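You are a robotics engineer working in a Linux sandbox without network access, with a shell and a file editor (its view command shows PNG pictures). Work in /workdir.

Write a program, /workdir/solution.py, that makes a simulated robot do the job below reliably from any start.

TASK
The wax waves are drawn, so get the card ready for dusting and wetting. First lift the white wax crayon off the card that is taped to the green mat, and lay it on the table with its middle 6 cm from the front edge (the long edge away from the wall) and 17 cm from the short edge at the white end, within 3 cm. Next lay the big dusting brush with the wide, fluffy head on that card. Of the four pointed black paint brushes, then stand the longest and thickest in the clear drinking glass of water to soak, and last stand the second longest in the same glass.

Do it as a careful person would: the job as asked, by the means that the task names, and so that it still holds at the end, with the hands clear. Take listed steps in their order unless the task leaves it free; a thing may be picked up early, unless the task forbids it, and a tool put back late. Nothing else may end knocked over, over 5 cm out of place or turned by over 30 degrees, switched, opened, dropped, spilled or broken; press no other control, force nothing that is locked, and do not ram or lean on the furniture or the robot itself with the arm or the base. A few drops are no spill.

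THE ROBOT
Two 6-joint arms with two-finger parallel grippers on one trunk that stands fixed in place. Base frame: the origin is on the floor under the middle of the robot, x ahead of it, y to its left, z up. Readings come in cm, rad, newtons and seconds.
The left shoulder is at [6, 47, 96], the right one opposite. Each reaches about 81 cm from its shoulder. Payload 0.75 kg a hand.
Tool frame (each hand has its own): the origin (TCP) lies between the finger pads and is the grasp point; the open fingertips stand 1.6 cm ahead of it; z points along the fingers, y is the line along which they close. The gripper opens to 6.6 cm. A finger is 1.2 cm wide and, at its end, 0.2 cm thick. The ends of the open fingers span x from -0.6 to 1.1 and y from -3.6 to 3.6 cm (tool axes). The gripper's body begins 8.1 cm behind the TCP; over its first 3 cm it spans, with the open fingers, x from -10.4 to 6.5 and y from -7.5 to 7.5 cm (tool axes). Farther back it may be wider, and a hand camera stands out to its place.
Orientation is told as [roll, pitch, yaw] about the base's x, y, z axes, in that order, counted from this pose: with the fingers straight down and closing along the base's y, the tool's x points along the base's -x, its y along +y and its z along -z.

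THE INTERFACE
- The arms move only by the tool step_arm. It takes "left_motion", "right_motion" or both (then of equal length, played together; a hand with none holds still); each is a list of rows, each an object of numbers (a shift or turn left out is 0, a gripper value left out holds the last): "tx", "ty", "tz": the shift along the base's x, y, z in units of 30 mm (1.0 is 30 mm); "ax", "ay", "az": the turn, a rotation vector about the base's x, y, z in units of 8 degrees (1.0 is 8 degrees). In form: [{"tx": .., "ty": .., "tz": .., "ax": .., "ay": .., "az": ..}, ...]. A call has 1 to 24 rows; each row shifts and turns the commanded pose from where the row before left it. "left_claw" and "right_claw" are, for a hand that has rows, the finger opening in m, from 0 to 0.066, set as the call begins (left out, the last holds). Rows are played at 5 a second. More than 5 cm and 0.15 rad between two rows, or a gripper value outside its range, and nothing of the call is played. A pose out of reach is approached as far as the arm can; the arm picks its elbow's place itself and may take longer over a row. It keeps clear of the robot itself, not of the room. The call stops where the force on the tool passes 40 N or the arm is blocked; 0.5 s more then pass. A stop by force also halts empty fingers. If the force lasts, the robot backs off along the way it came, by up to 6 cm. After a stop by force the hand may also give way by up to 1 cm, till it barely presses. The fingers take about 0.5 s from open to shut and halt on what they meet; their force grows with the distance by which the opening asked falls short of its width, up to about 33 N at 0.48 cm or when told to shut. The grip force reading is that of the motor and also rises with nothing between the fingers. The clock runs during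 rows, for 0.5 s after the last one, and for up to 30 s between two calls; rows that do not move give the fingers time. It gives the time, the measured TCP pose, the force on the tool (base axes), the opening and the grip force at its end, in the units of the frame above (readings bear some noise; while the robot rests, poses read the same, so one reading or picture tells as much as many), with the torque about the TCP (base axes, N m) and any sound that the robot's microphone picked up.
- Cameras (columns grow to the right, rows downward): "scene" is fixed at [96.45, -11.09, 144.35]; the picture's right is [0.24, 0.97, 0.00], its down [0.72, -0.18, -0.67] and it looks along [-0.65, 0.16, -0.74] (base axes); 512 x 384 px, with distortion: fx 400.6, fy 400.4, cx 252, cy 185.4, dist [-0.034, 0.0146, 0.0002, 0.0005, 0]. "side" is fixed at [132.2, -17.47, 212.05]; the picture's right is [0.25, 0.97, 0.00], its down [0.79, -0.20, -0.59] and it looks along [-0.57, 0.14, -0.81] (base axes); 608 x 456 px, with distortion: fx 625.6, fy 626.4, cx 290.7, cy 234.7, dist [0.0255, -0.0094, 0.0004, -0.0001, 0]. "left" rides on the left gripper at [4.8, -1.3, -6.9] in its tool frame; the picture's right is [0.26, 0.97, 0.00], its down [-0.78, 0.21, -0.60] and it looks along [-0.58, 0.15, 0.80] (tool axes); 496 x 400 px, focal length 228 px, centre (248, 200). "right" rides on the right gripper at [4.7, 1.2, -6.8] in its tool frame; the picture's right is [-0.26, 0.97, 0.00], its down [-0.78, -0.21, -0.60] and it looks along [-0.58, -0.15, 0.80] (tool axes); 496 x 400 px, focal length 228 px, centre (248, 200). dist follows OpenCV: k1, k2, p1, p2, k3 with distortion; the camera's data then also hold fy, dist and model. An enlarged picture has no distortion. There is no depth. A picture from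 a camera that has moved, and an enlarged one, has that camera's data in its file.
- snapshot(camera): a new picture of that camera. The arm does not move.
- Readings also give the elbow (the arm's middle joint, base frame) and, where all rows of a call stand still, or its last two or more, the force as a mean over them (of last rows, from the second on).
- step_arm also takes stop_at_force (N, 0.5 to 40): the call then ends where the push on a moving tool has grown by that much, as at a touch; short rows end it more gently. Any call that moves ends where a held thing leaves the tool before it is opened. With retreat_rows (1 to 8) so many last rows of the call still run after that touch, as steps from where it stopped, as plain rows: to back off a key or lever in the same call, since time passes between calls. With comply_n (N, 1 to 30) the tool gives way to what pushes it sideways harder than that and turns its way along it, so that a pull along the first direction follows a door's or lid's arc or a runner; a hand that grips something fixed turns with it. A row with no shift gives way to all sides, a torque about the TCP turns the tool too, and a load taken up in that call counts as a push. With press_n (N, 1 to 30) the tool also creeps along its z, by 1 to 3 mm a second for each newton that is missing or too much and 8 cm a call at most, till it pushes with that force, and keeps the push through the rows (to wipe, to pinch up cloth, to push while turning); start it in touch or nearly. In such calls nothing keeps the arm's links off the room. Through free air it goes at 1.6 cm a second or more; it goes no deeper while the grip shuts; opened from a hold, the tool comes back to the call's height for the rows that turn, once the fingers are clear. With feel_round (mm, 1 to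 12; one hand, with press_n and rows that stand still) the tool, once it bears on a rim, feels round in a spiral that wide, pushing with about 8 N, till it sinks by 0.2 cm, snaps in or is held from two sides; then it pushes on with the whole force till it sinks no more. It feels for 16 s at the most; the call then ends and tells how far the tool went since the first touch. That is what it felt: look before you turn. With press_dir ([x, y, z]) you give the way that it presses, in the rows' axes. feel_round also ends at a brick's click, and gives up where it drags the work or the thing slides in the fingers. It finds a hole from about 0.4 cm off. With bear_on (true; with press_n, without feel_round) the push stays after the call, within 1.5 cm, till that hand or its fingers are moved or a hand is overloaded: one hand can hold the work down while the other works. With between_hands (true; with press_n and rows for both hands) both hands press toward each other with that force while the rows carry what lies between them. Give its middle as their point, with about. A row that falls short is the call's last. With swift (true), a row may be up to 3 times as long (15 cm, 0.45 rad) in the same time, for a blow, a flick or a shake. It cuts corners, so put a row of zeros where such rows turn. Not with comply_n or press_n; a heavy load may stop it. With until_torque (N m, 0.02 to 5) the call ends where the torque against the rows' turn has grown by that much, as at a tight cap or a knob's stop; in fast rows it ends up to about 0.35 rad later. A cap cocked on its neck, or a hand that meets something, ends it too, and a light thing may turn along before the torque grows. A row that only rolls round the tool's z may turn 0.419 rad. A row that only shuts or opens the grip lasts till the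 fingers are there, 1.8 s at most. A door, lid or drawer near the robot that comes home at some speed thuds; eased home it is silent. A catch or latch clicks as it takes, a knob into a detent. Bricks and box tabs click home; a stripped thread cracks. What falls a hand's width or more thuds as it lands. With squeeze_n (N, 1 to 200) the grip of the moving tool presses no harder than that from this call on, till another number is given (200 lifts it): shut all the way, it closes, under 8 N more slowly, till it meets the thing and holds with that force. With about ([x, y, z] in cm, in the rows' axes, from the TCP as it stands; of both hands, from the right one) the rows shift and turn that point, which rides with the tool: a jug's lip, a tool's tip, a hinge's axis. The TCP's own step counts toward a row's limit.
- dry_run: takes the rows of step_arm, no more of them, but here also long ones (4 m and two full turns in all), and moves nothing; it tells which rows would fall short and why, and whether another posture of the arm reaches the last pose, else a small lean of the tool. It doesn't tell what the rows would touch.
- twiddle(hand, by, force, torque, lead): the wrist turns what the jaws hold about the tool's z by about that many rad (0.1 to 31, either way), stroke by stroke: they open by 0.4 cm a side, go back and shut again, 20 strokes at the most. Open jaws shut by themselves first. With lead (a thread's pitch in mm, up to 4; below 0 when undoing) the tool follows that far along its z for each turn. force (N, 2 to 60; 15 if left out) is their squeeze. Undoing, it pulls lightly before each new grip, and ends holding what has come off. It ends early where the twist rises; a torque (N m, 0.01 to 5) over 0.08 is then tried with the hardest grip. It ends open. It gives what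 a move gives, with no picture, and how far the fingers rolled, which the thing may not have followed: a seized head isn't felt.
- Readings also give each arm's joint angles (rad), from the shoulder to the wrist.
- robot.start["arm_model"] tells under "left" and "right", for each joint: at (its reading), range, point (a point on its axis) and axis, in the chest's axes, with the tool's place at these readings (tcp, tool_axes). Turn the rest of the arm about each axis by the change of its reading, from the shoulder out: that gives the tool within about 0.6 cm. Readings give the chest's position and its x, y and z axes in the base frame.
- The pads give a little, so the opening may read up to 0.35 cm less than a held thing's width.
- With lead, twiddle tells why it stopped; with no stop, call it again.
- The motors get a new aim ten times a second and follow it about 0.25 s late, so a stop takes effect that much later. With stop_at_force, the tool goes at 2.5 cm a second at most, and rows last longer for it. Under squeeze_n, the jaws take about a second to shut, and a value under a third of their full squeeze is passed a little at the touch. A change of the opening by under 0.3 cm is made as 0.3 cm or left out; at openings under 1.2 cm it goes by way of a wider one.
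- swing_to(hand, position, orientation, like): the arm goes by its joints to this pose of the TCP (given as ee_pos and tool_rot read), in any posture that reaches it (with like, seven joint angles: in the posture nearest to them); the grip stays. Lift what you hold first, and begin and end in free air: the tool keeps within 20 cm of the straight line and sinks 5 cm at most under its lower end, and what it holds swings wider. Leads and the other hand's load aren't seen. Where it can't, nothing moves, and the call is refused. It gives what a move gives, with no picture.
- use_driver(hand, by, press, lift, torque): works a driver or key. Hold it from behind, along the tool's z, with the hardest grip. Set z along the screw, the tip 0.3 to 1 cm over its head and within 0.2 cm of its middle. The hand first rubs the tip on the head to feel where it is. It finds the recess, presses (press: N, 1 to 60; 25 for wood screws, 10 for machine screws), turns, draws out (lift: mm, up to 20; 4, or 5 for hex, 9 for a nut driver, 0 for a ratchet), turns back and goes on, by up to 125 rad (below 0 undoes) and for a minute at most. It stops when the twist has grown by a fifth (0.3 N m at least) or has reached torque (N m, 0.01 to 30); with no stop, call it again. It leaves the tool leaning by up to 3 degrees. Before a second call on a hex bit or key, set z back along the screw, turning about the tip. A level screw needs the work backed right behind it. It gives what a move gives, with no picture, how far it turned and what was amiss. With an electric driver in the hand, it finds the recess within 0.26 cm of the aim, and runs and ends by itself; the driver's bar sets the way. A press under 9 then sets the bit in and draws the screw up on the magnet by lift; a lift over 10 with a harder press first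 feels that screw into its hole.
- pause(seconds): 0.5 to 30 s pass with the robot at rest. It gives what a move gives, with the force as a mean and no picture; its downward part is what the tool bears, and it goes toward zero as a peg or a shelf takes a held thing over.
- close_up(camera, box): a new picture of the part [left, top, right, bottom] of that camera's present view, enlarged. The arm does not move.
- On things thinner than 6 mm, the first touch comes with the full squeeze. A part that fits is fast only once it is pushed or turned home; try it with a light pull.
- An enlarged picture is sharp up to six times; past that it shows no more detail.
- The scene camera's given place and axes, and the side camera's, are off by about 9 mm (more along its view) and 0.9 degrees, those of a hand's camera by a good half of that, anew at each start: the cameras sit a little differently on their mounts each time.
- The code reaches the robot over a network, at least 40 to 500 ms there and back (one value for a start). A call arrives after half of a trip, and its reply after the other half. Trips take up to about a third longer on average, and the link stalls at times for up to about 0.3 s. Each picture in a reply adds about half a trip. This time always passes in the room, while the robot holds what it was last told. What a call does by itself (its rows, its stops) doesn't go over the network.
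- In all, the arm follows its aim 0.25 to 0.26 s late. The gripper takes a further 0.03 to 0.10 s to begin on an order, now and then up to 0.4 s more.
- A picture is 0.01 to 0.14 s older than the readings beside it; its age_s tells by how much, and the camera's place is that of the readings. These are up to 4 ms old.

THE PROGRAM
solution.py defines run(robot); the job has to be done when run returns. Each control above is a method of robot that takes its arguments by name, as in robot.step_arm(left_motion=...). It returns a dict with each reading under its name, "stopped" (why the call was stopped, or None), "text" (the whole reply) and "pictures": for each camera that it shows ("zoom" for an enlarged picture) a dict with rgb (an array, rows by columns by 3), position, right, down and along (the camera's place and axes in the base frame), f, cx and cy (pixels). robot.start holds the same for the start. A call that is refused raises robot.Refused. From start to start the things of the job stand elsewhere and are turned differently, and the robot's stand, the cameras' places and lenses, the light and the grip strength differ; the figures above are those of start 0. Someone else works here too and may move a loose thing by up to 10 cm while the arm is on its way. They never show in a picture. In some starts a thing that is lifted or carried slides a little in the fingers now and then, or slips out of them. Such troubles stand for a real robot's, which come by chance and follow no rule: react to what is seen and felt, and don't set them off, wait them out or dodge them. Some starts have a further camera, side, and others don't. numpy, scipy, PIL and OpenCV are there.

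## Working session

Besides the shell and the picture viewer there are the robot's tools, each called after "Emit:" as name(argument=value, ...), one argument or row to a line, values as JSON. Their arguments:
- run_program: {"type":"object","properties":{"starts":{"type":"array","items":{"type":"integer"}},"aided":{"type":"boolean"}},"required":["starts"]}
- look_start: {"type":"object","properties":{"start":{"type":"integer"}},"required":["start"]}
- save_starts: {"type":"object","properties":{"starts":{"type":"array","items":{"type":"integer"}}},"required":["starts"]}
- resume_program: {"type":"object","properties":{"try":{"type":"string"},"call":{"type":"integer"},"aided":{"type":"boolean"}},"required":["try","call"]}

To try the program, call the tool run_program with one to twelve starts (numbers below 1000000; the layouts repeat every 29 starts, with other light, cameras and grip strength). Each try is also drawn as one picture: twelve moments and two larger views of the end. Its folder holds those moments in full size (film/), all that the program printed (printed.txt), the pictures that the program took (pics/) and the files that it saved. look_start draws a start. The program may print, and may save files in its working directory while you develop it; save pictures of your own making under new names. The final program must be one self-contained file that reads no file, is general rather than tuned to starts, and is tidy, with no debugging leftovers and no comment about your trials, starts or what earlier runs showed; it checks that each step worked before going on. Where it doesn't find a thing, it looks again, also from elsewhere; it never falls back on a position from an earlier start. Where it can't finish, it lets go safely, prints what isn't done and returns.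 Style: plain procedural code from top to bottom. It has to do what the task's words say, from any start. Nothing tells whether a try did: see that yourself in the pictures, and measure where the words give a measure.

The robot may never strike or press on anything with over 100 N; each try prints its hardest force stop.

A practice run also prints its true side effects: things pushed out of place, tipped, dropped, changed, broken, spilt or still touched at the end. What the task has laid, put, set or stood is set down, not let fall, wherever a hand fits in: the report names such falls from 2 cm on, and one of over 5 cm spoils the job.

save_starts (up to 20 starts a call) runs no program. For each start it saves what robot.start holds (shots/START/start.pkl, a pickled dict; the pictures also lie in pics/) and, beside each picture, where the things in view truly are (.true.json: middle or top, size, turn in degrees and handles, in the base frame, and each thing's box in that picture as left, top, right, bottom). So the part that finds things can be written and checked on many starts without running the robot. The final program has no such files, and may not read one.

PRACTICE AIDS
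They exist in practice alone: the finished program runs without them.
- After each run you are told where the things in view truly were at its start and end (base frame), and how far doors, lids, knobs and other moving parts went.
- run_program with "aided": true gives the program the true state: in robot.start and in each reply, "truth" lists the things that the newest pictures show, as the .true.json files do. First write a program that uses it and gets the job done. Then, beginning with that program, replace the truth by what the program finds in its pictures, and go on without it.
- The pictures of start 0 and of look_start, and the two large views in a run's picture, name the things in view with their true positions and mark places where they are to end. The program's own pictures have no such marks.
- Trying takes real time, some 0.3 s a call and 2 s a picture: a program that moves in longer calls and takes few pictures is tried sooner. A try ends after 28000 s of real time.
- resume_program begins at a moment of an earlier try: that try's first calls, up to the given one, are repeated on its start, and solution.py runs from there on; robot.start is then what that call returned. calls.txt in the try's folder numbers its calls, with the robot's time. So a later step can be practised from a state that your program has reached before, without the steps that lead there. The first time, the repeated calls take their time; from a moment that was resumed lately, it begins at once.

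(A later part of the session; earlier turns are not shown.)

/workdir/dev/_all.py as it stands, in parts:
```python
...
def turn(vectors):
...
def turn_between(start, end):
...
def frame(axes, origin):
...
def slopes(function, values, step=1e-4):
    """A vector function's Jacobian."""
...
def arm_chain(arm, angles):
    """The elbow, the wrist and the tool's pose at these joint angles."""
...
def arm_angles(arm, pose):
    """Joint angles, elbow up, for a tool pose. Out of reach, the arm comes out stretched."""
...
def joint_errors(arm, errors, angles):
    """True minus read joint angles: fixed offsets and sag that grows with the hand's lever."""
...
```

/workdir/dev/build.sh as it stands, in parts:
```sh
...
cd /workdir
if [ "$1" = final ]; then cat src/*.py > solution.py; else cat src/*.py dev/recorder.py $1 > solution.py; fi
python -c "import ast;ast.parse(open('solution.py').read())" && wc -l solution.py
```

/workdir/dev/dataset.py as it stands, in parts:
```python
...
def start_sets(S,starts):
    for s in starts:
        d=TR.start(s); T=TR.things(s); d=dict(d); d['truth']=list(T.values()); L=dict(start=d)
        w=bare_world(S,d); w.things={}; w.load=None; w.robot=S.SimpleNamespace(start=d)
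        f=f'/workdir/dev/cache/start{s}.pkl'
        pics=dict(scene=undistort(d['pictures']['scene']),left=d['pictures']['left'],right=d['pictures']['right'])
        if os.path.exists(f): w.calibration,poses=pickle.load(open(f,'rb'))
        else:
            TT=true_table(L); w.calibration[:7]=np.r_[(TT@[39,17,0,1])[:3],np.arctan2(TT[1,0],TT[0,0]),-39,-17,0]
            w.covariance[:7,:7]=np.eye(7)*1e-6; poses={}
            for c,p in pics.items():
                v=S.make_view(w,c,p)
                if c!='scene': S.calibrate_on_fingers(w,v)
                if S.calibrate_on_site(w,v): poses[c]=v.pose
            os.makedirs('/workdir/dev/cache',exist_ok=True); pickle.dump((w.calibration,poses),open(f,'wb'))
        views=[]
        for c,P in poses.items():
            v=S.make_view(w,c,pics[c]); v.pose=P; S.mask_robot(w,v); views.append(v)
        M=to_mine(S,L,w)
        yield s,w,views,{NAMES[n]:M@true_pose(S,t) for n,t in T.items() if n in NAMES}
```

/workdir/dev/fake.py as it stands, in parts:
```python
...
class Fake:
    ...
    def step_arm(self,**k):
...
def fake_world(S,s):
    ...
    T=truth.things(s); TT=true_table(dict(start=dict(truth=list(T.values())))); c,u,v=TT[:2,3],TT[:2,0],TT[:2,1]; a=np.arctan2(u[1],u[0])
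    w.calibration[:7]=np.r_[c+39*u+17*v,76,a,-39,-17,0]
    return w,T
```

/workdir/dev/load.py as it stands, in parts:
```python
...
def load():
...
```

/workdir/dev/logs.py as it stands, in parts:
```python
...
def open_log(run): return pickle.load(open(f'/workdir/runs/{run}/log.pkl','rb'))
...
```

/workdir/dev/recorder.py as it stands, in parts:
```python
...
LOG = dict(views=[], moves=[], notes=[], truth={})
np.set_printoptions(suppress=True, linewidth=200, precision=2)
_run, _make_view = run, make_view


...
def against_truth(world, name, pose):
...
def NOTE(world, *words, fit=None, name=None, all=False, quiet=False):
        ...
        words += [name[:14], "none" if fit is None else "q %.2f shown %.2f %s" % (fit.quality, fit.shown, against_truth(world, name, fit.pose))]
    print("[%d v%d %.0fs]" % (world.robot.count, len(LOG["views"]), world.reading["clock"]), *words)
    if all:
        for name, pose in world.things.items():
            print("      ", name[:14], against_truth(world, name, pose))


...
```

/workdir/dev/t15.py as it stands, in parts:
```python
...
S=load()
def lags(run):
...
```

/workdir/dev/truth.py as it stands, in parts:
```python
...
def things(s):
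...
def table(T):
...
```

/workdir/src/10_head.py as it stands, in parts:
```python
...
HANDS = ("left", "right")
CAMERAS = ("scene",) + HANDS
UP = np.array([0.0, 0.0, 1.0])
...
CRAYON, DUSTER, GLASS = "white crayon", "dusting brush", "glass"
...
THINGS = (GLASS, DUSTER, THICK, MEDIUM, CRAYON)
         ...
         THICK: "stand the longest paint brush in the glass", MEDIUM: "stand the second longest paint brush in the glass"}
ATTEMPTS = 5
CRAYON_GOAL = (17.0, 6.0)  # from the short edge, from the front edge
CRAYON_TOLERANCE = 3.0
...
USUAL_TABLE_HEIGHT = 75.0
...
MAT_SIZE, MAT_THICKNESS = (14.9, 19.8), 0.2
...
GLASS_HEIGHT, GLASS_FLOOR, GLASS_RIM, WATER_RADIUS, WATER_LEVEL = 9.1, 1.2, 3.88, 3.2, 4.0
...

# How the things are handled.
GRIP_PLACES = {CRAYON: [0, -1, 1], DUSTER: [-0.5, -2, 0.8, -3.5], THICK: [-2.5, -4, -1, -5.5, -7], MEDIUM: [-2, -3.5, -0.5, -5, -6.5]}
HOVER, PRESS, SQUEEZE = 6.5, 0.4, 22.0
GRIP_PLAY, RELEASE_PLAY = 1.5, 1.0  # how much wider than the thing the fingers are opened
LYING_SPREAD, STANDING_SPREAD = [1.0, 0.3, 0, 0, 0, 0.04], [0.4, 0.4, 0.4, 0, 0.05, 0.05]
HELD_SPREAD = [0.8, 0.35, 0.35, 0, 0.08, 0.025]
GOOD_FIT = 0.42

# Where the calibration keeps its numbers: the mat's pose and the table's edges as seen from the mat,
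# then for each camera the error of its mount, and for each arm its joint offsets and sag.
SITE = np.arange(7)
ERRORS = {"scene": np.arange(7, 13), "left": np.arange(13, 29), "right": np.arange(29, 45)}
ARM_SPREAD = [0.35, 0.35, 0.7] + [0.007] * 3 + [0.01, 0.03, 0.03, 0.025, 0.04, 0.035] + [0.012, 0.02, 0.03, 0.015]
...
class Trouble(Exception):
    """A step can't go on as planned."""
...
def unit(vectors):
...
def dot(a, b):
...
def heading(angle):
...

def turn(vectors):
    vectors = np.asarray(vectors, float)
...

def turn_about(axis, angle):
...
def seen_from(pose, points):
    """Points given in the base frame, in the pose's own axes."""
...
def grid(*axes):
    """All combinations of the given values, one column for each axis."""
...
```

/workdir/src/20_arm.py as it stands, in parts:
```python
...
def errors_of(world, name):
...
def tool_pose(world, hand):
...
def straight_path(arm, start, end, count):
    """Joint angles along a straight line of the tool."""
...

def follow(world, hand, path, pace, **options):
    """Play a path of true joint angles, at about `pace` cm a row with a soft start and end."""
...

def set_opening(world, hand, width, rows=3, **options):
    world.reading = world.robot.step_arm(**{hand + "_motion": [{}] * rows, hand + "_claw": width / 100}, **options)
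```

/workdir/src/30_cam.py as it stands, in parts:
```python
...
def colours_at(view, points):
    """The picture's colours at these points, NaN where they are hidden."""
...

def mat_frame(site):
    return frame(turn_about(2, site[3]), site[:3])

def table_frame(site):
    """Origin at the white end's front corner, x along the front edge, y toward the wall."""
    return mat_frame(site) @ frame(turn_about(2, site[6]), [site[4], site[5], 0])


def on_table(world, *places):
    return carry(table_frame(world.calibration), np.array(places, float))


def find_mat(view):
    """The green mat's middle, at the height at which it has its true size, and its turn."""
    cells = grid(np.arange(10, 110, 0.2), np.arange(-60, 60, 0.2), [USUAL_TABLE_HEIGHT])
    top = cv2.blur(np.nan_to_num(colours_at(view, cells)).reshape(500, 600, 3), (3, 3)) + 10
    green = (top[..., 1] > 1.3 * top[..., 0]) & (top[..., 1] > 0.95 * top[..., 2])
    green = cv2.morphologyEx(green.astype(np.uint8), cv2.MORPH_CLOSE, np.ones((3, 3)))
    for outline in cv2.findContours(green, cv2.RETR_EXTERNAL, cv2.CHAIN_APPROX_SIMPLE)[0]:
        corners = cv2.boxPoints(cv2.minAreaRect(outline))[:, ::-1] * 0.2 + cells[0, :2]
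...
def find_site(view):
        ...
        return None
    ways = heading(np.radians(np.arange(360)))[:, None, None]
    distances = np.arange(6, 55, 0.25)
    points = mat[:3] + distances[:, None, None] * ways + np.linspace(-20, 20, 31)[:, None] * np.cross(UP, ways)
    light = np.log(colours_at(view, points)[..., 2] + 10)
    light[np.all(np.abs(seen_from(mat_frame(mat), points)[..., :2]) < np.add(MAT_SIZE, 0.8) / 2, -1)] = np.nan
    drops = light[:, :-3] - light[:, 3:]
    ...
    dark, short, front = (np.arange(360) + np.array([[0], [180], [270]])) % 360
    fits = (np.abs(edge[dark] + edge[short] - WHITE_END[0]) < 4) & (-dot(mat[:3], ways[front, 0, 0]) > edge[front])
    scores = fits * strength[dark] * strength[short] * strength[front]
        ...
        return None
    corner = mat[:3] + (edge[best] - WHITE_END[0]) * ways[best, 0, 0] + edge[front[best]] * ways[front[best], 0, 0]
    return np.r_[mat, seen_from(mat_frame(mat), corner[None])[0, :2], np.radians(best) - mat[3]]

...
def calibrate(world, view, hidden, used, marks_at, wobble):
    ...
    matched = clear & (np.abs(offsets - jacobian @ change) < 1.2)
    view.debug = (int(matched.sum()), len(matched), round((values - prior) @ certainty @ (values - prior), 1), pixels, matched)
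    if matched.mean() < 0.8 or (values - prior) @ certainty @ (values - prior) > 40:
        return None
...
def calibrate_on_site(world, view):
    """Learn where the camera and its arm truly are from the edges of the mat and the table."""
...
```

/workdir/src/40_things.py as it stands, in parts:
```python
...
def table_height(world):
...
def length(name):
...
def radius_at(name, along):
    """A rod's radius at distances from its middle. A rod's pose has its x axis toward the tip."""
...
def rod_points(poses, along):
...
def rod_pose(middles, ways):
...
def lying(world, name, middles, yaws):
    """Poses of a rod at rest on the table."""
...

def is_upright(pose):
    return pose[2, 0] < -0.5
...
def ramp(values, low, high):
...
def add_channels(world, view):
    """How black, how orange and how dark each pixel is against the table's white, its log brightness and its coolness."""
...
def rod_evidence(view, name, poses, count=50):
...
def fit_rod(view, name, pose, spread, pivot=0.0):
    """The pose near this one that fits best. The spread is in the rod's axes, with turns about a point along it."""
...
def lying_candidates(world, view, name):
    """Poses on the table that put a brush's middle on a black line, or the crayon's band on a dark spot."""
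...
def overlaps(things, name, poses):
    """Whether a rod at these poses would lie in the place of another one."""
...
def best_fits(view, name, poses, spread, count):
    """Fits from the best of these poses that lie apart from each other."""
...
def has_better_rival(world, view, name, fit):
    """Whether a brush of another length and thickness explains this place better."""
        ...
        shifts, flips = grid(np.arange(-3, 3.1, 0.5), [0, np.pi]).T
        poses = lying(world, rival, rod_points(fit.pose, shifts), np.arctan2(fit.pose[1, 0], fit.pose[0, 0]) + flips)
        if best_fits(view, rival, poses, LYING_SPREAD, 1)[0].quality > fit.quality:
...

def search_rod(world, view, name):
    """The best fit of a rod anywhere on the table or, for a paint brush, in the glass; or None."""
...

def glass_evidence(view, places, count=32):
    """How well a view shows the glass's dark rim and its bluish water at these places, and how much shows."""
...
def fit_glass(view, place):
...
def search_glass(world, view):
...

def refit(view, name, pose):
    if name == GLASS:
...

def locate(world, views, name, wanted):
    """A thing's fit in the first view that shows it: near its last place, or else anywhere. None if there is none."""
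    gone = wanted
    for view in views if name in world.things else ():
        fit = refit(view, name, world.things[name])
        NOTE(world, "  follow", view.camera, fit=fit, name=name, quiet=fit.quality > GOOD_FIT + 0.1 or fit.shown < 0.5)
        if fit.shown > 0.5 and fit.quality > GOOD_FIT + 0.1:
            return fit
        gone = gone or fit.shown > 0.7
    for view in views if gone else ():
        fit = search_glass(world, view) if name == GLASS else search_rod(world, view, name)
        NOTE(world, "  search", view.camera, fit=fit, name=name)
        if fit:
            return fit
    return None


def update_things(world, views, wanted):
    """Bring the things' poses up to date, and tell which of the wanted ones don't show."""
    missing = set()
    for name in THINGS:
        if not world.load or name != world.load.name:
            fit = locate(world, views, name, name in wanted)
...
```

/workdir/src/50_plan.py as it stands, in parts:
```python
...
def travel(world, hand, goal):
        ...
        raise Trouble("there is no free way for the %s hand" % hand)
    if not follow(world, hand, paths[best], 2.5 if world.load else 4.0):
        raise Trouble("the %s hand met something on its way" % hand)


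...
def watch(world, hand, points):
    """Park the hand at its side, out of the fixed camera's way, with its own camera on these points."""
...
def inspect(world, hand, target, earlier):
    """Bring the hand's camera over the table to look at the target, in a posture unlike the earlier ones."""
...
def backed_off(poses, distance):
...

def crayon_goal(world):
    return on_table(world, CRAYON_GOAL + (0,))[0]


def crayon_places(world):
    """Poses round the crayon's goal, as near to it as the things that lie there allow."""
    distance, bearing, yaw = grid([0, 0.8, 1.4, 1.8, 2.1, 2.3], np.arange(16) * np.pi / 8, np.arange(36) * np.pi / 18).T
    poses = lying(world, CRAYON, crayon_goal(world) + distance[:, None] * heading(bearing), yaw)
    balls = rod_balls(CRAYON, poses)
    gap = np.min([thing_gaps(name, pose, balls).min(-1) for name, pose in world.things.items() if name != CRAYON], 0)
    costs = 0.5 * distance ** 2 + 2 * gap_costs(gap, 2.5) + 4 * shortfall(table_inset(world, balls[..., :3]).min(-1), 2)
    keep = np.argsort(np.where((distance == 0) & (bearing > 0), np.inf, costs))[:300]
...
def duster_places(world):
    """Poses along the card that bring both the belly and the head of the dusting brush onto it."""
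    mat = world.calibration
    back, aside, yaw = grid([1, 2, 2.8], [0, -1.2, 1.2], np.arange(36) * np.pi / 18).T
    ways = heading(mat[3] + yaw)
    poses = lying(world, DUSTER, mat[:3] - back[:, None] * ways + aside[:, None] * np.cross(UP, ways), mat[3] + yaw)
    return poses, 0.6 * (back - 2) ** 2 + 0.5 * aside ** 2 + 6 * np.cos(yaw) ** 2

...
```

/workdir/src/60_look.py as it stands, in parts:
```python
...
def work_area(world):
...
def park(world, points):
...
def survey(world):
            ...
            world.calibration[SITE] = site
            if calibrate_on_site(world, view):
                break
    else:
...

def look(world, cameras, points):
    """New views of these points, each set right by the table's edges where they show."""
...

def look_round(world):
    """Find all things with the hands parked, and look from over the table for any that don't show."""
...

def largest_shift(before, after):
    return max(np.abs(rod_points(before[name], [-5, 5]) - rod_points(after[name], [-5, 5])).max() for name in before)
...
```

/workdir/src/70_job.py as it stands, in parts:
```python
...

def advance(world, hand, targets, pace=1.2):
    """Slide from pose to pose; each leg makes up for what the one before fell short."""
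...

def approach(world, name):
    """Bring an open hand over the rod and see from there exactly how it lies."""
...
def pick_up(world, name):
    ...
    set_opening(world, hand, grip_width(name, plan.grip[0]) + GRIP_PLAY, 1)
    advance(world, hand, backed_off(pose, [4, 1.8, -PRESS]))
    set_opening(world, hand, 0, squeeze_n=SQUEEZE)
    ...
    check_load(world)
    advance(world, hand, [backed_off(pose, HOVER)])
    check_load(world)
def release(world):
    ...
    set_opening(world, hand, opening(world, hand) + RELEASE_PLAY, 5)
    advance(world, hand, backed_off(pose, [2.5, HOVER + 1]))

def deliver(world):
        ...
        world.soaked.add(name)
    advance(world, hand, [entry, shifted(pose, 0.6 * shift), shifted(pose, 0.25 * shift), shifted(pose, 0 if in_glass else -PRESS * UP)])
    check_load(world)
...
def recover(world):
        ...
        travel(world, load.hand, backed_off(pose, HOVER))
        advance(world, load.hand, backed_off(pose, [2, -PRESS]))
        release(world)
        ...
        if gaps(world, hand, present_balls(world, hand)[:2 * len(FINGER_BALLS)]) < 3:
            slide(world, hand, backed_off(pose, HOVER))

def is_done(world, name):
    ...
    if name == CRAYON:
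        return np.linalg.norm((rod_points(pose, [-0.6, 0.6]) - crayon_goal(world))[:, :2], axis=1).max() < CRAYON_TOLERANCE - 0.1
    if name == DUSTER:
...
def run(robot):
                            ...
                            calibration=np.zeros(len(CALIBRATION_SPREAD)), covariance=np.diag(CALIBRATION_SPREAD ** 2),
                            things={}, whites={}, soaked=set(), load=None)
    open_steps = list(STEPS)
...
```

```bash
cd /workdir && export OPENBLAS_NUM_THREADS=1 && sed -i '2d' dev/t15.py && python dev/t15.py 010_start22 right
```

```text
2 14 z109.8 move [-439. -115.  143.  404.   -6. -124.] lag [  1. -12.   5.   5.   5. -12.]
17 13 z98.0 move [ 440.  230. -198. -295.  -44.   -2.] lag [  3.  14. -19.  -4.   3.  -3.]
19 25 z97.5 move [   9.  -94.  131.  -80. -114. -708.] lag [  3. -38.  38. -10. -55.   3.]
20 9 z97.6 move [   8.  -72.  100.  -63.  -87. -548.] lag [ -2. -33.  32.   6. -54.  -7.]
22 12 z98.4 move [ 265.  453. -705. -121.  427.  -15.] lag [  1. -32.  57.   3. -60.  10.]
24 25 z99.1 move [ -69. -127.  193.   59. -109.  688.] lag [  4. -30.   9. -17. -12.  19.]
25 25 z97.6 move [ -72. -148.  232.   73. -168.  636.] lag [-16. -17.  17.  37. -22. -30.]
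26 6 z96.9 move [-32. -74. 115.  30. -85. 323.] lag [-20. -18.  18.  44. -31. -45.]
28 13 z103.1 move [-361.  -61.   29.  438.  137.  -41.] lag [-17.  -9.  29.  64.  -8. -69.]
32 2 z103.0 move [0. 0. 0. 0. 0. 0.] lag [-15.  -7.  26.  64.  -9. -69.]
33 25 z91.9 move [ 124.  141. -103. -201.   12. -529.] lag [  7.  23. -24. -10.   3.   3.]
34 18 z84.4 move [  87.   97.  -51. -139.  -21. -422.] lag [  8.  12.  -2. -27. -27.  23.]
37 2 z84.4 move [0. 0. 0. 0. 0. 0.] lag [  8.  10.   1. -27. -27.  23.]
38 6 z81.6 move [ -0.  68.   0.  17. -98.   1.] lag [  8.  12.   1. -24. -28.  26.]
39 5 z79.3 move [ -1.  47.  12.   3. -58.   0.] lag [  7.  12.   8. -23. -32.  22.]
40 5 z77.7 move [ -1.  47.  13.  -2. -58.  -3.] lag [  6.  29.   6. -28. -38.  27.]
41 4 z77.7 move [0. 0. 0. 0. 0. 0.] lag [  8.  29.   6. -35. -29.  32.]
42 9 z81.3 move [   1. -117.  -26.   -4.  161.    0.] lag [  9. -24.  -6. -33. -16.  31.]
43 23 z83.6 move [ 100.  130. -154.   27.   41.  646.] lag [ -8.  15. -25.  20.   4. -11.]
47 5 z80.7 move [  -2.  -36.  119.   21. -144.   -4.] lag [ -9. -21. -11.  22.  -2. -15.]
48 4 z80.2 move [ -1.  -3.  25.  -3. -48.   3.] lag [ -8. -23. -11.  18.  -4. -12.]
49 5 z79.8 move [  0.  28.   9.  -5. -42.   6.] lag [ -8.   5. -19.  21.  -2. -12.]
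50 6 z77.5 move [  1.  60.  -8.  -0. -30.   3.] lag [ -7.  23. -31.  22.   7. -12.]
51 6 z77.6 move [0. 0. 0. 0. 0. 0.] lag [ -5.  22. -26.  22.   7. -19.]
52 6 z77.8 move [  3. -58.  23.   1.  37.  -4.] lag [ -4. -24. -17.  18.   4. -17.]
53 9 z84.9 move [   5. -125.   -2.   -1.   92.   -0.] lag [ -8. -22. -22.  21.  -2. -15.]
54 17 z110.6 move [-478. -389.  275.  390.  105.  -31.] lag [-13.  -7.  21.  32.  -3. -37.]
58 2 z110.6 move [0. 0. 0. 0. 0. 0.] lag [ -9.  -6.  18.  29.  -3. -32.]
59 25 z96.7 move [ 164.  123.  -57. -179.  -54. -537.] lag [ 11.  15. -10. -21. -16.   8.]
60 25 z84.2 move [ 141.  108.  -36. -149.  -70. -512.] lag [  3.   2.  11. -18. -50.  13.]
61 3 z84.0 move [ 10.   8.  -3. -10.  -5. -37.] lag [ -1.   2.  10. -14. -52.  15.]
64 2 z84.0 move [0. 0. 0. 0. 0. 0.] lag [ -1.   1.  12. -16. -50.  17.]
65 6 z81.3 move [-30.  64. -14.   8. -79. -11.] lag [ -7.   2.  12. -10. -56.   9.]
66 5 z79.1 move [-15.  49.  -6.  -2. -49.  -4.] lag [ -3.   4.   6.  -9. -47.  10.]
67 5 z77.7 move [ -6.  52. -14. -12. -32.  10.] lag [ -7.  22.   1. -18. -59.  14.]
68 4 z77.7 move [0. 0. 0. 0. 0. 0.] lag [ -4.  18.   8. -18. -50.  22.]
69 9 z81.3 move [  28. -127.   19.   20.  121.   -6.] lag [  2. -37.  14. -13. -40.  22.]
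70 25 z86.0 move [-116.   41.  -74.  107.  131.  581.] lag [  3.  16. -17. -12.  -3.  20.]
71 9 z83.9 move [-94.  67. -39.  92.  80. 436.] lag [  2.  22. -30.  -4.  13.  12.]
75 5 z81.5 move [ -16.  -19.   93.   16. -128.  -30.] lag [  0.   3. -20.  -5.   7.   5.]
76 5 z80.8 move [ -1.  16.  21.   3. -52. -13.] lag [  1.  19. -22.  -6.   6.  -1.]
77 6 z78.7 move [  1.  50.   1.   1. -38. -13.] lag [  4.  29. -26.  -8.  10.  10.]
78 5 z77.5 move [  2.  42.  -1.  -0. -30.   7.] lag [  6.  48. -29. -11.   1.  14.]
79 6 z77.5 move [0. 0. 0. 0. 0. 0.] lag [  4.  46. -27. -15.   5.  14.]
80 6 z78.0 move [ -8. -34. -28.  -8.  68.   2.] lag [  1.  12. -41.  -8.  21.  14.]
81 9 z83.6 move [ -14.  -70. -106.   -4.  145.    8.] lag [  2. -15. -38.  -7.  16.   6.]
82 11 z110.6 move [-363. -413.  123.  419.  192. -107.] lag [  6. -19.   5.  -4.  -1.  -9.]
98 10 z110.9 move [ -56. -179.  468.  397.   71.   41.] lag [  6.  -0.   5.   1.   8. -26.]
112 8 z109.3 move [-229. -122.  -80. -371. -107.  -19.] lag [  5.  -5.  -2.  -6. -10. -15.]
129 8 z110.9 move [228. 136.  92. 374.  95.  -1.] lag [ 13.  21.   8.  -3.   3. -23.]
143 8 z108.6 move [-225. -128.  -81. -375. -105.    7.] lag [  6.  -7.  -1.  -7. -11. -15.]
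```

```bash
cd /workdir && export OPENBLAS_NUM_THREADS=1 && cat > dev/t16.py <<'E'
from t15 import *
def torques(arm,q,F,M):
    J=S.slopes(lambda a: (lambda P: np.r_[P[:3,3]/100,S.turn_between(S.arm_chain(arm,q)[2],P)])(S.arm_chain(arm,a)[2]),q)
    return J.T@np.r_[F,M],J
if __name__=='__main__':
  L=open_log(sys.argv[1]); R={m['call']:m['reply'] for m in L['moves']}; h=sys.argv[2]
  for o in lags(sys.argv[1]):
    if o['hand']==h:
        r=R[o['call']]; t,J=torques(o['arm'],o['q'],r[h+'_ft_force'],r[h+'_wrist_torque'])
        print('%3d'%o['call'],'z%5.1f'%o['z'],'move',(1000*(o['qs'][-1]-o['qs'][max(0,len(o['qs'])-8)])).round(0),'lag',(1000*(o['qs'][-1]-o['q'])).round(0),'tau',(-t).round(2))
E
python dev/t16.py 010_start22 right | sed 's/\. / /g'
```

```text
  2 z109.8 move [-439 -115  143  404   -6 -124.] lag [  1 -12   5   5   5 -12.] tau [ 1.78 -0.99  3.34 -0.7   3.12 -0.06]
 17 z 98.0 move [ 440  230 -198 -295  -44   -2.] lag [  3  14 -19  -4   3  -3.] tau [-0.81 -1.16 -4.83  0.23 -3.56 -0.05]
 19 z 97.5 move [   9  -94  131  -80 -114 -708.] lag [  3 -38  38 -10 -55   3.] tau [ 0.2   0.08  4.83 -0.07  3   -0.06]
 20 z 97.6 move [   8  -72  100  -63  -87 -548.] lag [ -2 -33  32   6 -54  -7.] tau [ 0.24 -0.24  4.14  0.14  2.52 -0.07]
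 22 z 98.4 move [ 265  453 -705 -121  427  -15.] lag [  1 -32  57   3 -60  10.] tau [ 2.26 -3.45 -6.34  0   -5.42  0.01]
 24 z 99.1 move [ -69 -127  193   59 -109  688.] lag [  4 -30   9 -17 -12  19.] tau [-0.61  0.81  5.49  0.19  3.75  0.05]
 25 z 97.6 move [ -72 -148  232   73 -168  636.] lag [-16 -17  17  37 -22 -30.] tau [-0.05  0.19  3.92 -0.01  2.02  0.09]
 26 z 96.9 move [-32 -74 115  30 -85 323.] lag [-20 -18  18  44 -31 -45.] tau [-0.24  0.05  3.67 -0.13  1.86  0.08]
 28 z103.1 move [-361  -61   29  438  137  -41.] lag [-17  -9  29  64  -8 -69.] tau [ 1.07 -0.35  3.31 -0.71  2.33  0.03]
 32 z103.0 move [0 0 0 0 0 0.] lag [-15  -7  26  64  -9 -69.] tau [ 1.2  -0.57  2.32 -0.31  1.97  0.06]
 33 z 91.9 move [ 124  141 -103 -201   12 -529.] lag [  7  23 -24 -10   3   3.] tau [-0.38 -0.85 -4.18  0.25 -2.52 -0.06]
 34 z 84.4 move [  87   97  -51 -139  -21 -422.] lag [  8  12  -2 -27 -27  23.] tau [ 0.27 -0.95 -4.76 -0.22 -2.8  -0.07]
 37 z 84.4 move [0 0 0 0 0 0.] lag [  8  10   1 -27 -27  23.] tau [ 0.4  -1.13 -4.79  0.02 -2.52  0.04]
 38 z 81.6 move [ -0  68   0  17 -98   1.] lag [  8  12   1 -24 -28  26.] tau [ 0.1   1.12 -0.25  0.1  -0.84  0.07]
 39 z 79.3 move [ -1  47  12   3 -58   0.] lag [  7  12   8 -23 -32  22.] tau [-0.22  1.94  1.57  0.05  0.09  0.02]
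 40 z 77.7 move [ -1  47  13  -2 -58  -3.] lag [  6  29   6 -28 -38  27.] tau [ 0.02  7.42  3.92  0.21 -0.36 -0.04]
 41 z 77.7 move [0 0 0 0 0 0.] lag [  8  29   6 -35 -29  32.] tau [-0.98  7.14  3.66 -0.13 -0.28  0.01]
 42 z 81.3 move [   1 -117  -26   -4  161    0.] lag [  9 -24  -6 -33 -16  31.] tau [-0.51 -3.56 -2.28 -0.41  0.11 -0.05]
 43 z 83.6 move [ 100  130 -154   27   41  646.] lag [ -8  15 -25  20   4 -11.] tau [ 0.44 -2.07 -5.8  -0.11 -3.82  0.04]
 47 z 80.7 move [  -2  -36  119   21 -144   -4.] lag [ -9 -21 -11  22  -2 -15.] tau [-0.71  0.72  5.04  0.13  3.47  0.05]
 48 z 80.2 move [ -1  -3  25  -3 -48   3.] lag [ -8 -23 -11  18  -4 -12.] tau [-0.58  0.29  4.6   0.15  3.22  0.06]
 49 z 79.8 move [  0  28   9  -5 -42   6.] lag [ -8   5 -19  21  -2 -12.] tau [ 0.03  2.33  2.99  0.08  1.19 -0.04]
 50 z 77.5 move [  1  60  -8  -0 -30   3.] lag [ -7  23 -31  22   7 -12.] tau [-0.16  0.58 -3.72 -0.21 -2.97 -0  ]
 51 z 77.6 move [0 0 0 0 0 0.] lag [ -5  22 -26  22   7 -19.] tau [ 0.85  0.88 -3.23  0.23 -2.56  0.06]
 52 z 77.8 move [  3 -58  23   1  37  -4.] lag [ -4 -24 -17  18   4 -17.] tau [-0.16 -1.33  2.69 -0.08  2.74 -0.1 ]
 53 z 84.9 move [   5 -125   -2   -1   92   -0.] lag [ -8 -22 -22  21  -2 -15.] tau [-0.59 -2.35  1.12 -0.11  1.57  0.02]
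 54 z110.6 move [-478 -389  275  390  105  -31.] lag [-13  -7  21  32  -3 -37.] tau [ 0.98 -0.12  3.62 -0.96  2.38  0.02]
 58 z110.6 move [0 0 0 0 0 0.] lag [ -9  -6  18  29  -3 -32.] tau [ 1.04 -0.32  3.32 -0.79  2.62  0.03]
 59 z 96.7 move [ 164  123  -57 -179  -54 -537.] lag [ 11  15 -10 -21 -16   8.] tau [-0.38 -1.24 -4.6   0.26 -2.9  -0.02]
 60 z 84.2 move [ 141  108  -36 -149  -70 -512.] lag [  3   2  11 -18 -50  13.] tau [ 0.83 -0.87 -4.45 -0.42 -3.05 -0.06]
 61 z 84.0 move [ 10   8  -3 -10  -5 -37.] lag [ -1   2  10 -14 -52  15.] tau [ 0.07 -0.64 -3.65 -0.38 -2.53  0.01]
 64 z 84.0 move [0 0 0 0 0 0.] lag [ -1   1  12 -16 -50  17.] tau [ 0.07  0.46 -1.62 -0.1  -1.54  0.02]
 65 z 81.3 move [-30  64 -14   8 -79 -11.] lag [ -7   2  12 -10 -56   9.] tau [ 0.7  -0.75 -4.51 -0.26 -3.12 -0  ]
 66 z 79.1 move [-15  49  -6  -2 -49  -4.] lag [ -3   4   6  -9 -47  10.] tau [ 0.24 -0.99 -4.26 -0.38 -2.7   0.01]
 67 z 77.7 move [ -6  52 -14 -12 -32  10.] lag [ -7  22   1 -18 -59  14.] tau [-0.53  3.66 -3.63 -0.34 -4.04  0.04]
 68 z 77.7 move [0 0 0 0 0 0.] lag [ -4  18   8 -18 -50  22.] tau [ 0.56  3.47 -1.48  0.11 -2.34  0.01]
 69 z 81.3 move [  28 -127   19   20  121   -6.] lag [  2 -37  14 -13 -40  22.] tau [-0.39 -1.92  1.55 -0.02  2.05  0.02]
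 70 z 86.0 move [-116   41  -74  107  131  581.] lag [  3  16 -17 -12  -3  20.] tau [ 0.05 -2.08 -5.81 -0.08 -3.36  0.08]
 71 z 83.9 move [-94  67 -39  92  80 436.] lag [  2  22 -30  -4  13  12.] tau [-0.31 -1.83 -5.74  0.06 -3.41  0.04]
 75 z 81.5 move [ -16  -19   93   16 -128  -30.] lag [  0   3 -20  -5   7   5.] tau [-0.14  1.38  4.05 -0.1   2.25 -0.04]
 76 z 80.8 move [ -1  16  21   3 -52 -13.] lag [  1  19 -22  -6   6  -1.] tau [ 0.39  2.11  2.65  0.13  0.78 -0.03]
 77 z 78.7 move [  1  50   1   1 -38 -13.] lag [  4  29 -26  -8  10  10.] tau [0.24 2.66 2.29 0.14 0.3  0.01]
 78 z 77.5 move [  2  42  -1  -0 -30   7.] lag [  6  48 -29 -11   1  14.] tau [ 0.18  4.68 -2.24  0.18 -3.65  0.03]
 79 z 77.5 move [0 0 0 0 0 0.] lag [  4  46 -27 -15   5  14.] tau [-0.62  6.23  2.11 -0.41 -1.4  -0.09]
 80 z 78.0 move [ -8 -34 -28  -8  68   2.] lag [  1  12 -41  -8  21  14.] tau [-0.04 -2.22 -3.69 -0.07 -1.53 -0.06]
 81 z 83.6 move [ -14  -70 -106   -4  145    8.] lag [  2 -15 -38  -7  16   6.] tau [ 0.15 -3.59 -1.79  0.05  0.59  0.04]
 82 z110.6 move [-363 -413  123  419  192 -107.] lag [  6 -19   5  -4  -1  -9.] tau [ 1.46 -1.07  3.06 -0.32  3.32 -0.09]
 98 z110.9 move [ -56 -179  468  397   71   41.] lag [  6  -0   5   1   8 -26.] tau [ 1.96 -1.38  2.08 -0.66  2.53  0.03]
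112 z109.3 move [-229 -122  -80 -371 -107  -19.] lag [  5  -5  -2  -6 -10 -15.] tau [-0.32 -1.68 -1.79  0.61 -0.18 -0.04]
129 z110.9 move [228 136  92 374  95  -1.] lag [ 13  21   8  -3   3 -23.] tau [ 0.41  1.02  1.37 -0.71  0.34 -0.01]
143 z108.6 move [-225 -128  -81 -375 -105    7.] lag [  6  -7  -1  -7 -11 -15.] tau [-0.27 -2.04 -1.64  0.62  0.28  0.03]
```

```bash
cd /workdir && export OPENBLAS_NUM_THREADS=1 && cat > dev/t17.py <<'E'
from t15 import *
from scipy.optimize import least_squares
def fit(run,h,show=False):
    out=[o for o in lags(run) if o['hand']==h]; arm=out[0]['arm']
    Ps=[S.arm_chain(arm,o['qs'])[2] for o in out]
    def res(p):
        D=S.turn(p[3:6]); f=np.abs(p[10:16]); r=[]; q=None
        for o,P in zip(out,Ps):
            qs=S.arm_angles(arm,S.frame(P[:,:3,:3]@D,P[:,:3,3]+p[:3]))
            e=np.zeros(16); e[12:]=p[6:10]; aim=qs+S.joint_errors(arm,e,qs)
            if q is None: q=aim[0].copy()
            for a in aim: q=np.clip(q,a-f,a+f)
            r.append((q-o['q'])*(o['z']>78.3)*o['still'])
        return np.array(r)
    s=least_squares(lambda p:res(p).ravel(),np.r_[np.zeros(10),np.full(6,.005)],loss='soft_l1',f_scale=.003,x_scale=np.r_[np.ones(3),np.full(13,.02)])
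    r=res(s.x); print(run,h,'off',s.x[:3],(1000*s.x[3:6]).round(0),'sag',(1000*s.x[6:10]).round(0),'fric',(1000*np.abs(s.x[10:])).round(1),'rms',(1000*r[r.any(1)].std(0)).round(1))
    if show:
        for o,x in zip(out,r): print(o['call'],(1000*x).round(0))
for run in sys.argv[1:]:
    for h in S.HANDS: fit(run,h)
E
python dev/t17.py 010_start22 008_start1 008_start2
```

```text
010_start22 left off [-0.   -0.02  0.77] [ 17. -13.  -1.] sag [26.  5. 33. 36.] fric [ 3.5 17.3  5.8  2.5  3.3  3.4] rms [2.1 5.  4.2 3.3 3.1 4.2]
010_start22 right off [-0.18 -0.03  0.83] [-16. -10.  -2.] sag [25.  6. 59. 32.] fric [ 2.2 16.2  5.7  2.6  4.1  2.4] rms [2.1 4.  4.3 2.8 3.5 4. ]
008_start1 left off [-0.   -0.05  1.  ] [ 17. -11.  -1.] sag [ 28.   4.  59. -50.] fric [ 3.2 17.   2.3  1.5  5.3  2.8] rms [2.8 2.9 2.2 2.1 4.2 5. ]
008_start1 right off [0.19 0.34 0.9 ] [-19. -15.   0.] sag [19. 15. 73.  1.] fric [ 2.5 18.3  8.8  2.3  1.   0.3] rms [1.4 4.4 1.  2.6 3.1 1.5]
008_start2 left off [-0.09  0.02  0.71] [ 17. -10.  -1.] sag [ 18.   1.  85. 116.] fric [ 2.5 16.5  8.2  1.4  4.3  6. ] rms [1.9 4.  4.8 2.5 1.2 3.3]
008_start2 right off [0.15 0.04 0.78] [-12. -16.  -2.] sag [ 19.  14.  35. 104.] fric [ 1.  13.4  9.5  2.4  0.4  0.3] rms [1.2 2.2 3.6 2.  1.1 1.9]
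```

```bash
cd /workdir && export OPENBLAS_NUM_THREADS=1 && python - <<'E'
def sub(p,*pairs):
    s=open(p).read()
    for a,b in pairs:
        assert s.count(a)==1,(p,a,s.count(a)); s=s.replace(a,b)
    open(p,'w').write(s)
open('dev/edit.py','w').write('''def sub(p,*pairs):
    p='/workdir/'+p; s=open(p).read()
    for a,b in pairs:
        assert s.count(a)==1,(p,a,s.count(a)); s=s.replace(a,b)
    open(p,'w').write(s)
def between(p,a,b,new):
    p='/workdir/'+p; s=open(p).read(); i=s.index(a); j=s.index(b,i+1) if b else len(s)
    open(p,'w').write(s[:i]+new+s[j:])
''')
import sys; sys.path.insert(0,'dev')
from edit import *
sub('src/10_head.py',
("# Where the calibration keeps its numbers: the mat's pose and the table's edges as seen from the mat,","# Where the calibration keeps its numbers: the table's pose and the mat's place and turn on it,"),
("SITE = np.arange(7)\n","SITE, MAT = np.arange(7), np.arange(4, 7)\n"),
("# How the things are handled.","FRICTION = np.array([0.0025, 0.016, 0.006, 0.0025, 0.003, 0.003])  # how far each joint trails its command\n\n# How the things are handled."))
between('src/20_arm.py','def follow','def set_opening','''def follow(world, hand, path, pace):
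    """Play a path of true joint angles, at about `pace` cm a row, with each joint's command ahead by its friction."""
    arm, leads = world.arms[hand], [world.leads[hand]]
    for step in np.diff(path, axis=0):
        leads.append(np.clip(leads[-1] + 8 * step, -FRICTION, FRICTION))
    world.leads[hand], world.aims[hand] = leads[-1], arm_chain(arm, path[-1])[2]
    path = path - joint_errors(arm, errors_of(world, hand), path) + leads
    poses = arm_chain(arm, path)[2]
    steps = np.maximum.reduce([np.linalg.norm(np.diff(poses[:, :3, 3], axis=0), axis=1) / pace,
                               np.linalg.norm(turn_between(poses[:-1], poses[1:]), axis=1) / 0.11,
                               np.abs(np.diff(path, axis=0)).max(1) / 0.15])
    progress = np.r_[0, np.cumsum(steps + 1e-6)]
    marks = np.cumsum(np.r_[0, 0.5, np.ones(int(progress[-1])), 0.5])
    poses = arm_chain(arm, np.stack([np.interp(marks / marks[-1] * progress[-1], progress, angles) for angles in path.T], -1))[2]
    moves = np.c_[np.diff(poses[:, :3, 3], axis=0) / 3, turn_between(poses[:-1], poses[1:]) / np.radians(8)]
    rows = [dict(zip(("tx", "ty", "tz", "ax", "ay", "az"), map(float, move))) for move in moves] + [{}]
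    for first in range(0, len(rows), 24):
        world.reading = world.robot.step_arm(**{hand + "_motion": rows[first:first + 24]})
        if world.reading["stopped"]:
            raise Trouble("the %s hand was stopped (%s)" % (hand, world.reading["stopped"]))


def slide(world, hand, targets, pressing=False):
    """Move straight from pose to pose. Each leg starts from the measured pose, and so makes up for what the one
    before fell short; but a hand that presses on something starts from the pose that it was aiming at."""
    for leg, target in enumerate(targets):
        start = world.aims[hand] if pressing and leg == 0 else tool_pose(world, hand)
        follow(world, hand, straight_path(world.arms[hand], start, target, 30), 1.2)
        NOTE(world, "leg", hand, "off", (tool_pose(world, hand) - target)[:3, 3], "turn", np.degrees(turn_between(target, tool_pose(world, hand))))


''')
sub('src/50_plan.py',('''    if not follow(world, hand, paths[best], 2.5 if world.load else 4.0):
        raise Trouble("the %s hand met something on its way" % hand)
''','''    follow(world, hand, paths[best], 2.5 if world.load else 4.0)
'''),
('''def crayon_goal(world):
    return on_table(world, CRAYON_GOAL + (0,))[0]
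''','''def crayon_goal(world):
    return on_table(world, CRAYON_GOAL + (0,))[0]


def crayon_miss(world, poses):
    """How far the crayon's middle may be from its goal; it lies a little to either side of the label's middle."""
    return np.linalg.norm((rod_points(poses, [-0.6, 0.6]) - crayon_goal(world))[..., :2], axis=-1).max(-1)
'''),
("costs = 0.5 * distance ** 2 + 2 * gap_costs","costs = 0.5 * crayon_miss(world, poses) ** 2 + 9 * ramp(crayon_miss(world, poses), 2.1, 2.9) + 2 * gap_costs"),
('''    mat = world.calibration
    back, aside, yaw = grid([1, 2, 2.8], [0, -1.2, 1.2], np.arange(36) * np.pi / 18).T
    ways = heading(mat[3] + yaw)
    poses = lying(world, DUSTER, mat[:3] - back[:, None] * ways + aside[:, None] * np.cross(UP, ways), mat[3] + yaw)
''','''    mat = mat_frame(world.calibration)
    back, aside, yaw = grid([1, 2, 2.8], [0, -1.2, 1.2], np.arange(36) * np.pi / 18).T
    ways = heading(yaw_of(mat) + yaw)
    poses = lying(world, DUSTER, mat[:3, 3] - back[:, None] * ways + aside[:, None] * np.cross(UP, ways), yaw_of(mat) + yaw)
'''))
sub('src/10_head.py',('''def turn(vectors):''','''def yaw_of(pose):
    return np.arctan2(pose[..., 1, 0], pose[..., 0, 0])


def turn(vectors):'''))
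between('src/30_cam.py','def mat_frame','def on_table','''def table_frame(site):
    """Origin at the white end's front corner, x along the front edge, y toward the wall."""
    return frame(turn_about(2, site[3]), site[:3])


def mat_frame(site):
    return table_frame(site) @ frame(turn_about(2, site[6]), [site[4], site[5], 0])


def mat_numbers(site, mat):
    """The mat's place and turn on the table."""
    pose = np.linalg.inv(table_frame(site)) @ mat
    return np.r_[pose[:2, 3], yaw_of(pose)]


''')
between('src/30_cam.py','def find_mat','    ways = heading(np.radians(np.arange(360)))','''def find_mat(view, height):
    """The green mat's pose, at the height near this one at which it has its true size, or None."""
    cells = grid(np.arange(10, 110, 0.2), np.arange(-60, 60, 0.2), [height])
    top = cv2.blur(np.nan_to_num(colours_at(view, cells)).reshape(500, 600, 3), (3, 3)) + 10
    green = (top[..., 1] > 1.3 * top[..., 0]) & (top[..., 1] > 0.95 * top[..., 2])
    for bridge in (3, 25):
        closed = cv2.morphologyEx(green.astype(np.uint8), cv2.MORPH_CLOSE, np.ones((bridge, bridge)))
        for outline in cv2.findContours(closed, cv2.RETR_EXTERNAL, cv2.CHAIN_APPROX_SIMPLE)[0]:
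            corners = cv2.boxPoints(cv2.minAreaRect(outline))[:, ::-1] * 0.2 + cells[0, :2]
            sides = sorted([corners[1] - corners[0], corners[2] - corners[1]], key=np.linalg.norm)
            scales = np.linalg.norm(sides, axis=1) / MAT_SIZE
            if np.all(np.abs(scales - 1) < 0.2) and abs(scales[0] - scales[1]) < 0.1:
                eye = view.pose[:3, 3]
                middle = eye + (np.r_[corners.mean(0), height] - eye) / scales.mean()
                return frame(turn_about(2, np.arctan2(sides[0][1], sides[0][0])), middle)
    return None


def find_site(view):
    """A first estimate of the mat and of the white end's edges round it, or None."""
    mat = find_mat(view, USUAL_TABLE_HEIGHT)
    if mat is None:
        return None
''')
sub('src/30_cam.py',
("points = mat[:3] + distances","points = mat[:3, 3] + distances"),
("seen_from(mat_frame(mat), points)","seen_from(mat, points)"),
("(-dot(mat[:3], ways[front, 0, 0])","(-dot(mat[:3, 3], ways[front, 0, 0])"),
("corner = mat[:3] + (edge","corner = mat[:3, 3] + (edge"),
("    return np.r_[mat, seen_from(mat_frame(mat), corner[None])[0, :2], np.radians(best) - mat[3]]","    table = np.r_[corner, np.radians(best)]\n    return np.r_[table, mat_numbers(table, mat)]"),
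("    view.debug = (int(matched.sum()), len(matched), round((values - prior) @ certainty @ (values - prior), 1), pixels, matched)\n",
 "    NOTE(world, '  calibrate', view.camera, int(matched.sum()), len(matched), (values - prior) @ certainty @ (values - prior), quiet=matched.mean() >= 0.8 and (values - prior) @ certainty @ (values - prior) < 25)\n"))

sub('src/40_things.py',("np.arctan2(fit.pose[1, 0], fit.pose[0, 0]) + flips","yaw_of(fit.pose) + flips"))
between('src/40_things.py','def search_rod','def glass_evidence','''def search_lying(world, view, name):
    """The best fit of a rod anywhere on the table, or None."""
    poses = lying_candidates(world, view, name)
    poses = poses[np.argsort(-rod_evidence(view, name, poses, 16)[0])[:800]]
    fits = best_fits(view, name, poses[~overlaps(world.things, name, poses)], LYING_SPREAD, 3)
    for fit in sorted(fits, key=lambda fit: -fit.quality * fit.shown):
        if fit.quality > GOOD_FIT and fit.shown > 0.6 and not has_better_rival(world, view, name, fit):
            return fit
    return None


def search_standing(world, views, name):
    """The best fit of a paint brush at rest in the glass, or None. It takes several views to tell which way it leans."""
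    bearings, twists = grid(np.radians(np.arange(0, 360, 3)), np.radians(np.arange(-64, 65, 8))).T
    poses = resting_in_glass(name, world.things[GLASS], bearings, twists)
    scores = sum(rod_evidence(view, name, poses)[0] for view in views) - 0.1 * twists ** 2 - overlaps(world.things, name, poses)
    if name in world.things:
        scores -= 0.02 * np.linalg.norm(poses[:, :3, 3] - world.things[name][:3, 3], axis=1)
    best = poses[np.argmax(scores)]
    fits = [fit_rod(view, name, best, STANDING_SPREAD) for view in views]
    NOTE(world, "  standing", [(round(float(fit.quality), 2), round(float(fit.shown), 2)) for fit in fits])
    fit = max(fits, key=lambda fit: fit.quality * fit.shown)
    fit.pose = best
    return fit if fit.quality * fit.shown > 0.3 else None


''')
between('src/40_things.py','def refit','def update_things','''def locate(world, views, name, wanted):
    """A thing's fit in the first view that shows it: near its last place, or else anywhere. None if there is none."""
    known, gone = world.things.get(name), wanted
    if known is not None and is_upright(known):
        fit = search_standing(world, views, name) if wanted else None
        if fit or not wanted:
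            return fit
    for view in views if known is not None and not is_upright(known) else ():
        fit = fit_glass(view, known[:3, 3]) if name == GLASS else fit_rod(view, name, known, LYING_SPREAD)
        NOTE(world, "  follow", view.camera, fit=fit, name=name, quiet=fit.quality > GOOD_FIT + 0.1 or fit.shown < 0.5)
        if fit.shown > 0.5 and fit.quality > GOOD_FIT + 0.1:
            return fit
        gone = gone or fit.shown > 0.7
    for view in views if gone else ():
        fit = search_glass(world, view) if name == GLASS else search_lying(world, view, name)
        NOTE(world, "  search", view.camera, fit=fit, name=name)
        if fit:
            return fit
    return search_standing(world, views, name) if known is None and name in world.soaked else None


''')
sub('src/40_things.py',('''def is_upright(pose):''','''def resting_in_glass(name, glass, bearings, twists):
    """Poses of a brush that leans on the rim at these bearings, with its tip at the wall about opposite."""
    tips = glass[:3, 3] + GLASS_FLOOR * UP - 3.1 * heading(bearings + twists)
    ways = unit(tips - glass[:3, 3] - GLASS_HEIGHT * UP - (3.55 - 1.25 * radius_at(name, 0)) * heading(bearings))
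    return rod_pose(tips - length(name) / 2 * ways, ways)


def is_upright(pose):'''))
sub('src/10_head.py',("[0.4, 0.4, 0.4, 0, 0.05, 0.05]","[0.3, 0.2, 0.2, 0, 0.02, 0.02]"))

between('src/60_look.py','def look_round','def largest_shift','''def follow_mat(world, view):
    """The mat lies loose: take its place anew from this view, and search for it if it has gone far."""
    world.covariance[MAT, MAT] += np.array([0.6, 0.6, 0.03]) ** 2
    if calibrate_on_site(world, view):
        return
    mat = find_mat(view, table_height(world))
    if mat is not None:
        eye, before = view.pose[:3, 3], world.calibration[MAT]
        middle = eye + (mat[:3, 3] - eye) * (table_height(world) - eye[2]) / (mat[2, 3] - eye[2])
        world.calibration[MAT] = mat_numbers(world.calibration, frame(mat[:3, :3], middle))
        if not calibrate_on_site(world, view):
            world.calibration[MAT] = before


def look_round(world):
    """Find all things with the hands parked, and look from over the table for any that don't show."""
    area = work_area(world)
    park(world, area)
    missing = update_things(world, look(world, CAMERAS, np.r_[area, area[:14] + 15 * UP]), THINGS)
    for place, hand in product([(12, 12, 0), (36, 16, 0), (16, 36, 0)], HANDS):
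        if not missing:
            break
        inspect(world, hand, on_table(world, place)[0], [])
        missing &= update_things(world, look(world, ["scene", hand], None), missing)
        watch(world, hand, area)
    return missing


''')
sub('src/60_look.py',('''        calibrate_on_site(world, view)
        add_channels(world, view)''','''        if view.camera == "scene":
            follow_mat(world, view)
        else:
            calibrate_on_site(world, view)
        add_channels(world, view)'''))
s=open('src/60_look.py').read()
a=s.index('def follow_mat'); b=s.index('def look_round'); fm=s[a:b]; s=s[:a]+s[b:]; s=s.replace('def look(world',fm+'def look(world'); open('src/60_look.py','w').write(s)

between('src/70_job.py','def advance','def approach','')
sub('src/70_job.py',
("advance(world, hand, backed_off(pose, [4, 1.8, -PRESS]))","slide(world, hand, backed_off(pose, [4, 1.8, -PRESS]))"),
("advance(world, hand, [backed_off(pose, HOVER)])","slide(world, hand, [backed_off(pose, HOVER)], pressing=True)"),
("advance(world, hand, backed_off(pose, [2.5, HOVER + 1]))","slide(world, hand, [backed_off(pose, HOVER)], pressing=True)"),
("advance(world, hand, [entry,","slide(world, hand, [entry,"),
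("advance(world, load.hand,","slide(world, load.hand,"),
("            slide(world, hand, backed_off(pose, HOVER))","            slide(world, hand, [backed_off(pose, HOVER)])"),
("return np.linalg.norm((rod_points(pose, [-0.6, 0.6]) - crayon_goal(world))[:, :2], axis=1).max() < CRAYON_TOLERANCE - 0.1","return crayon_miss(world, pose) < CRAYON_TOLERANCE - 0.15"),
("things={}, whites={}, soaked=set(), load=None)","leads={hand: np.zeros(6) for hand in HANDS}, aims={}, things={}, whites={}, soaked=set(), load=None)"))
sub('dev/load.py',("whites={},","leads={h:np.zeros(6) for h in S.HANDS},aims={},whites={},"))
sub('dev/fake.py',("np.r_[c+39*u+17*v,76,a,-39,-17,0]","np.r_[c,76,a,39,17,0]"))
sub('dev/dataset.py',("np.r_[(TT@[39,17,0,1])[:3],np.arctan2(TT[1,0],TT[0,0]),-39,-17,0]","np.r_[TT[:3,3],np.arctan2(TT[1,0],TT[0,0]),39,17,0]"))
sub('dev/recorder.py',('''    print("[%d v%d %.0fs]" % (world.robot.count, len(LOG["views"]), world.reading["clock"]), *words)
    if all:
        for name, pose in world.things.items():
            print("      ", name[:14], against_truth(world, name, pose))
''','''    print("[%d v%d %.0fs]" % (world.robot.count, len(LOG["views"]), world.reading["clock"]), *words, file=NOTES, flush=True)
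    if all:
        for name, pose in world.things.items():
            print("      ", name[:14], against_truth(world, name, pose), file=NOTES, flush=True)
'''),('''_run, _make_view = run, make_view
''','''_run, _make_view, _print = run, make_view, print
NOTES = open("notes.txt", "w")


def print(*words, **options):
    if "file" not in options:
        _print(*words, file=NOTES, flush=True)
    _print(*words, **options)
'''))
E
rm -rf dev/cache; sed -i 's/^ATTEMPTS = 5/ATTEMPTS = 8/' src/10_head.py; dev/build.sh; python -m pyflakes solution.py 2>/dev/null | head
```

```text
1468 solution.py
```

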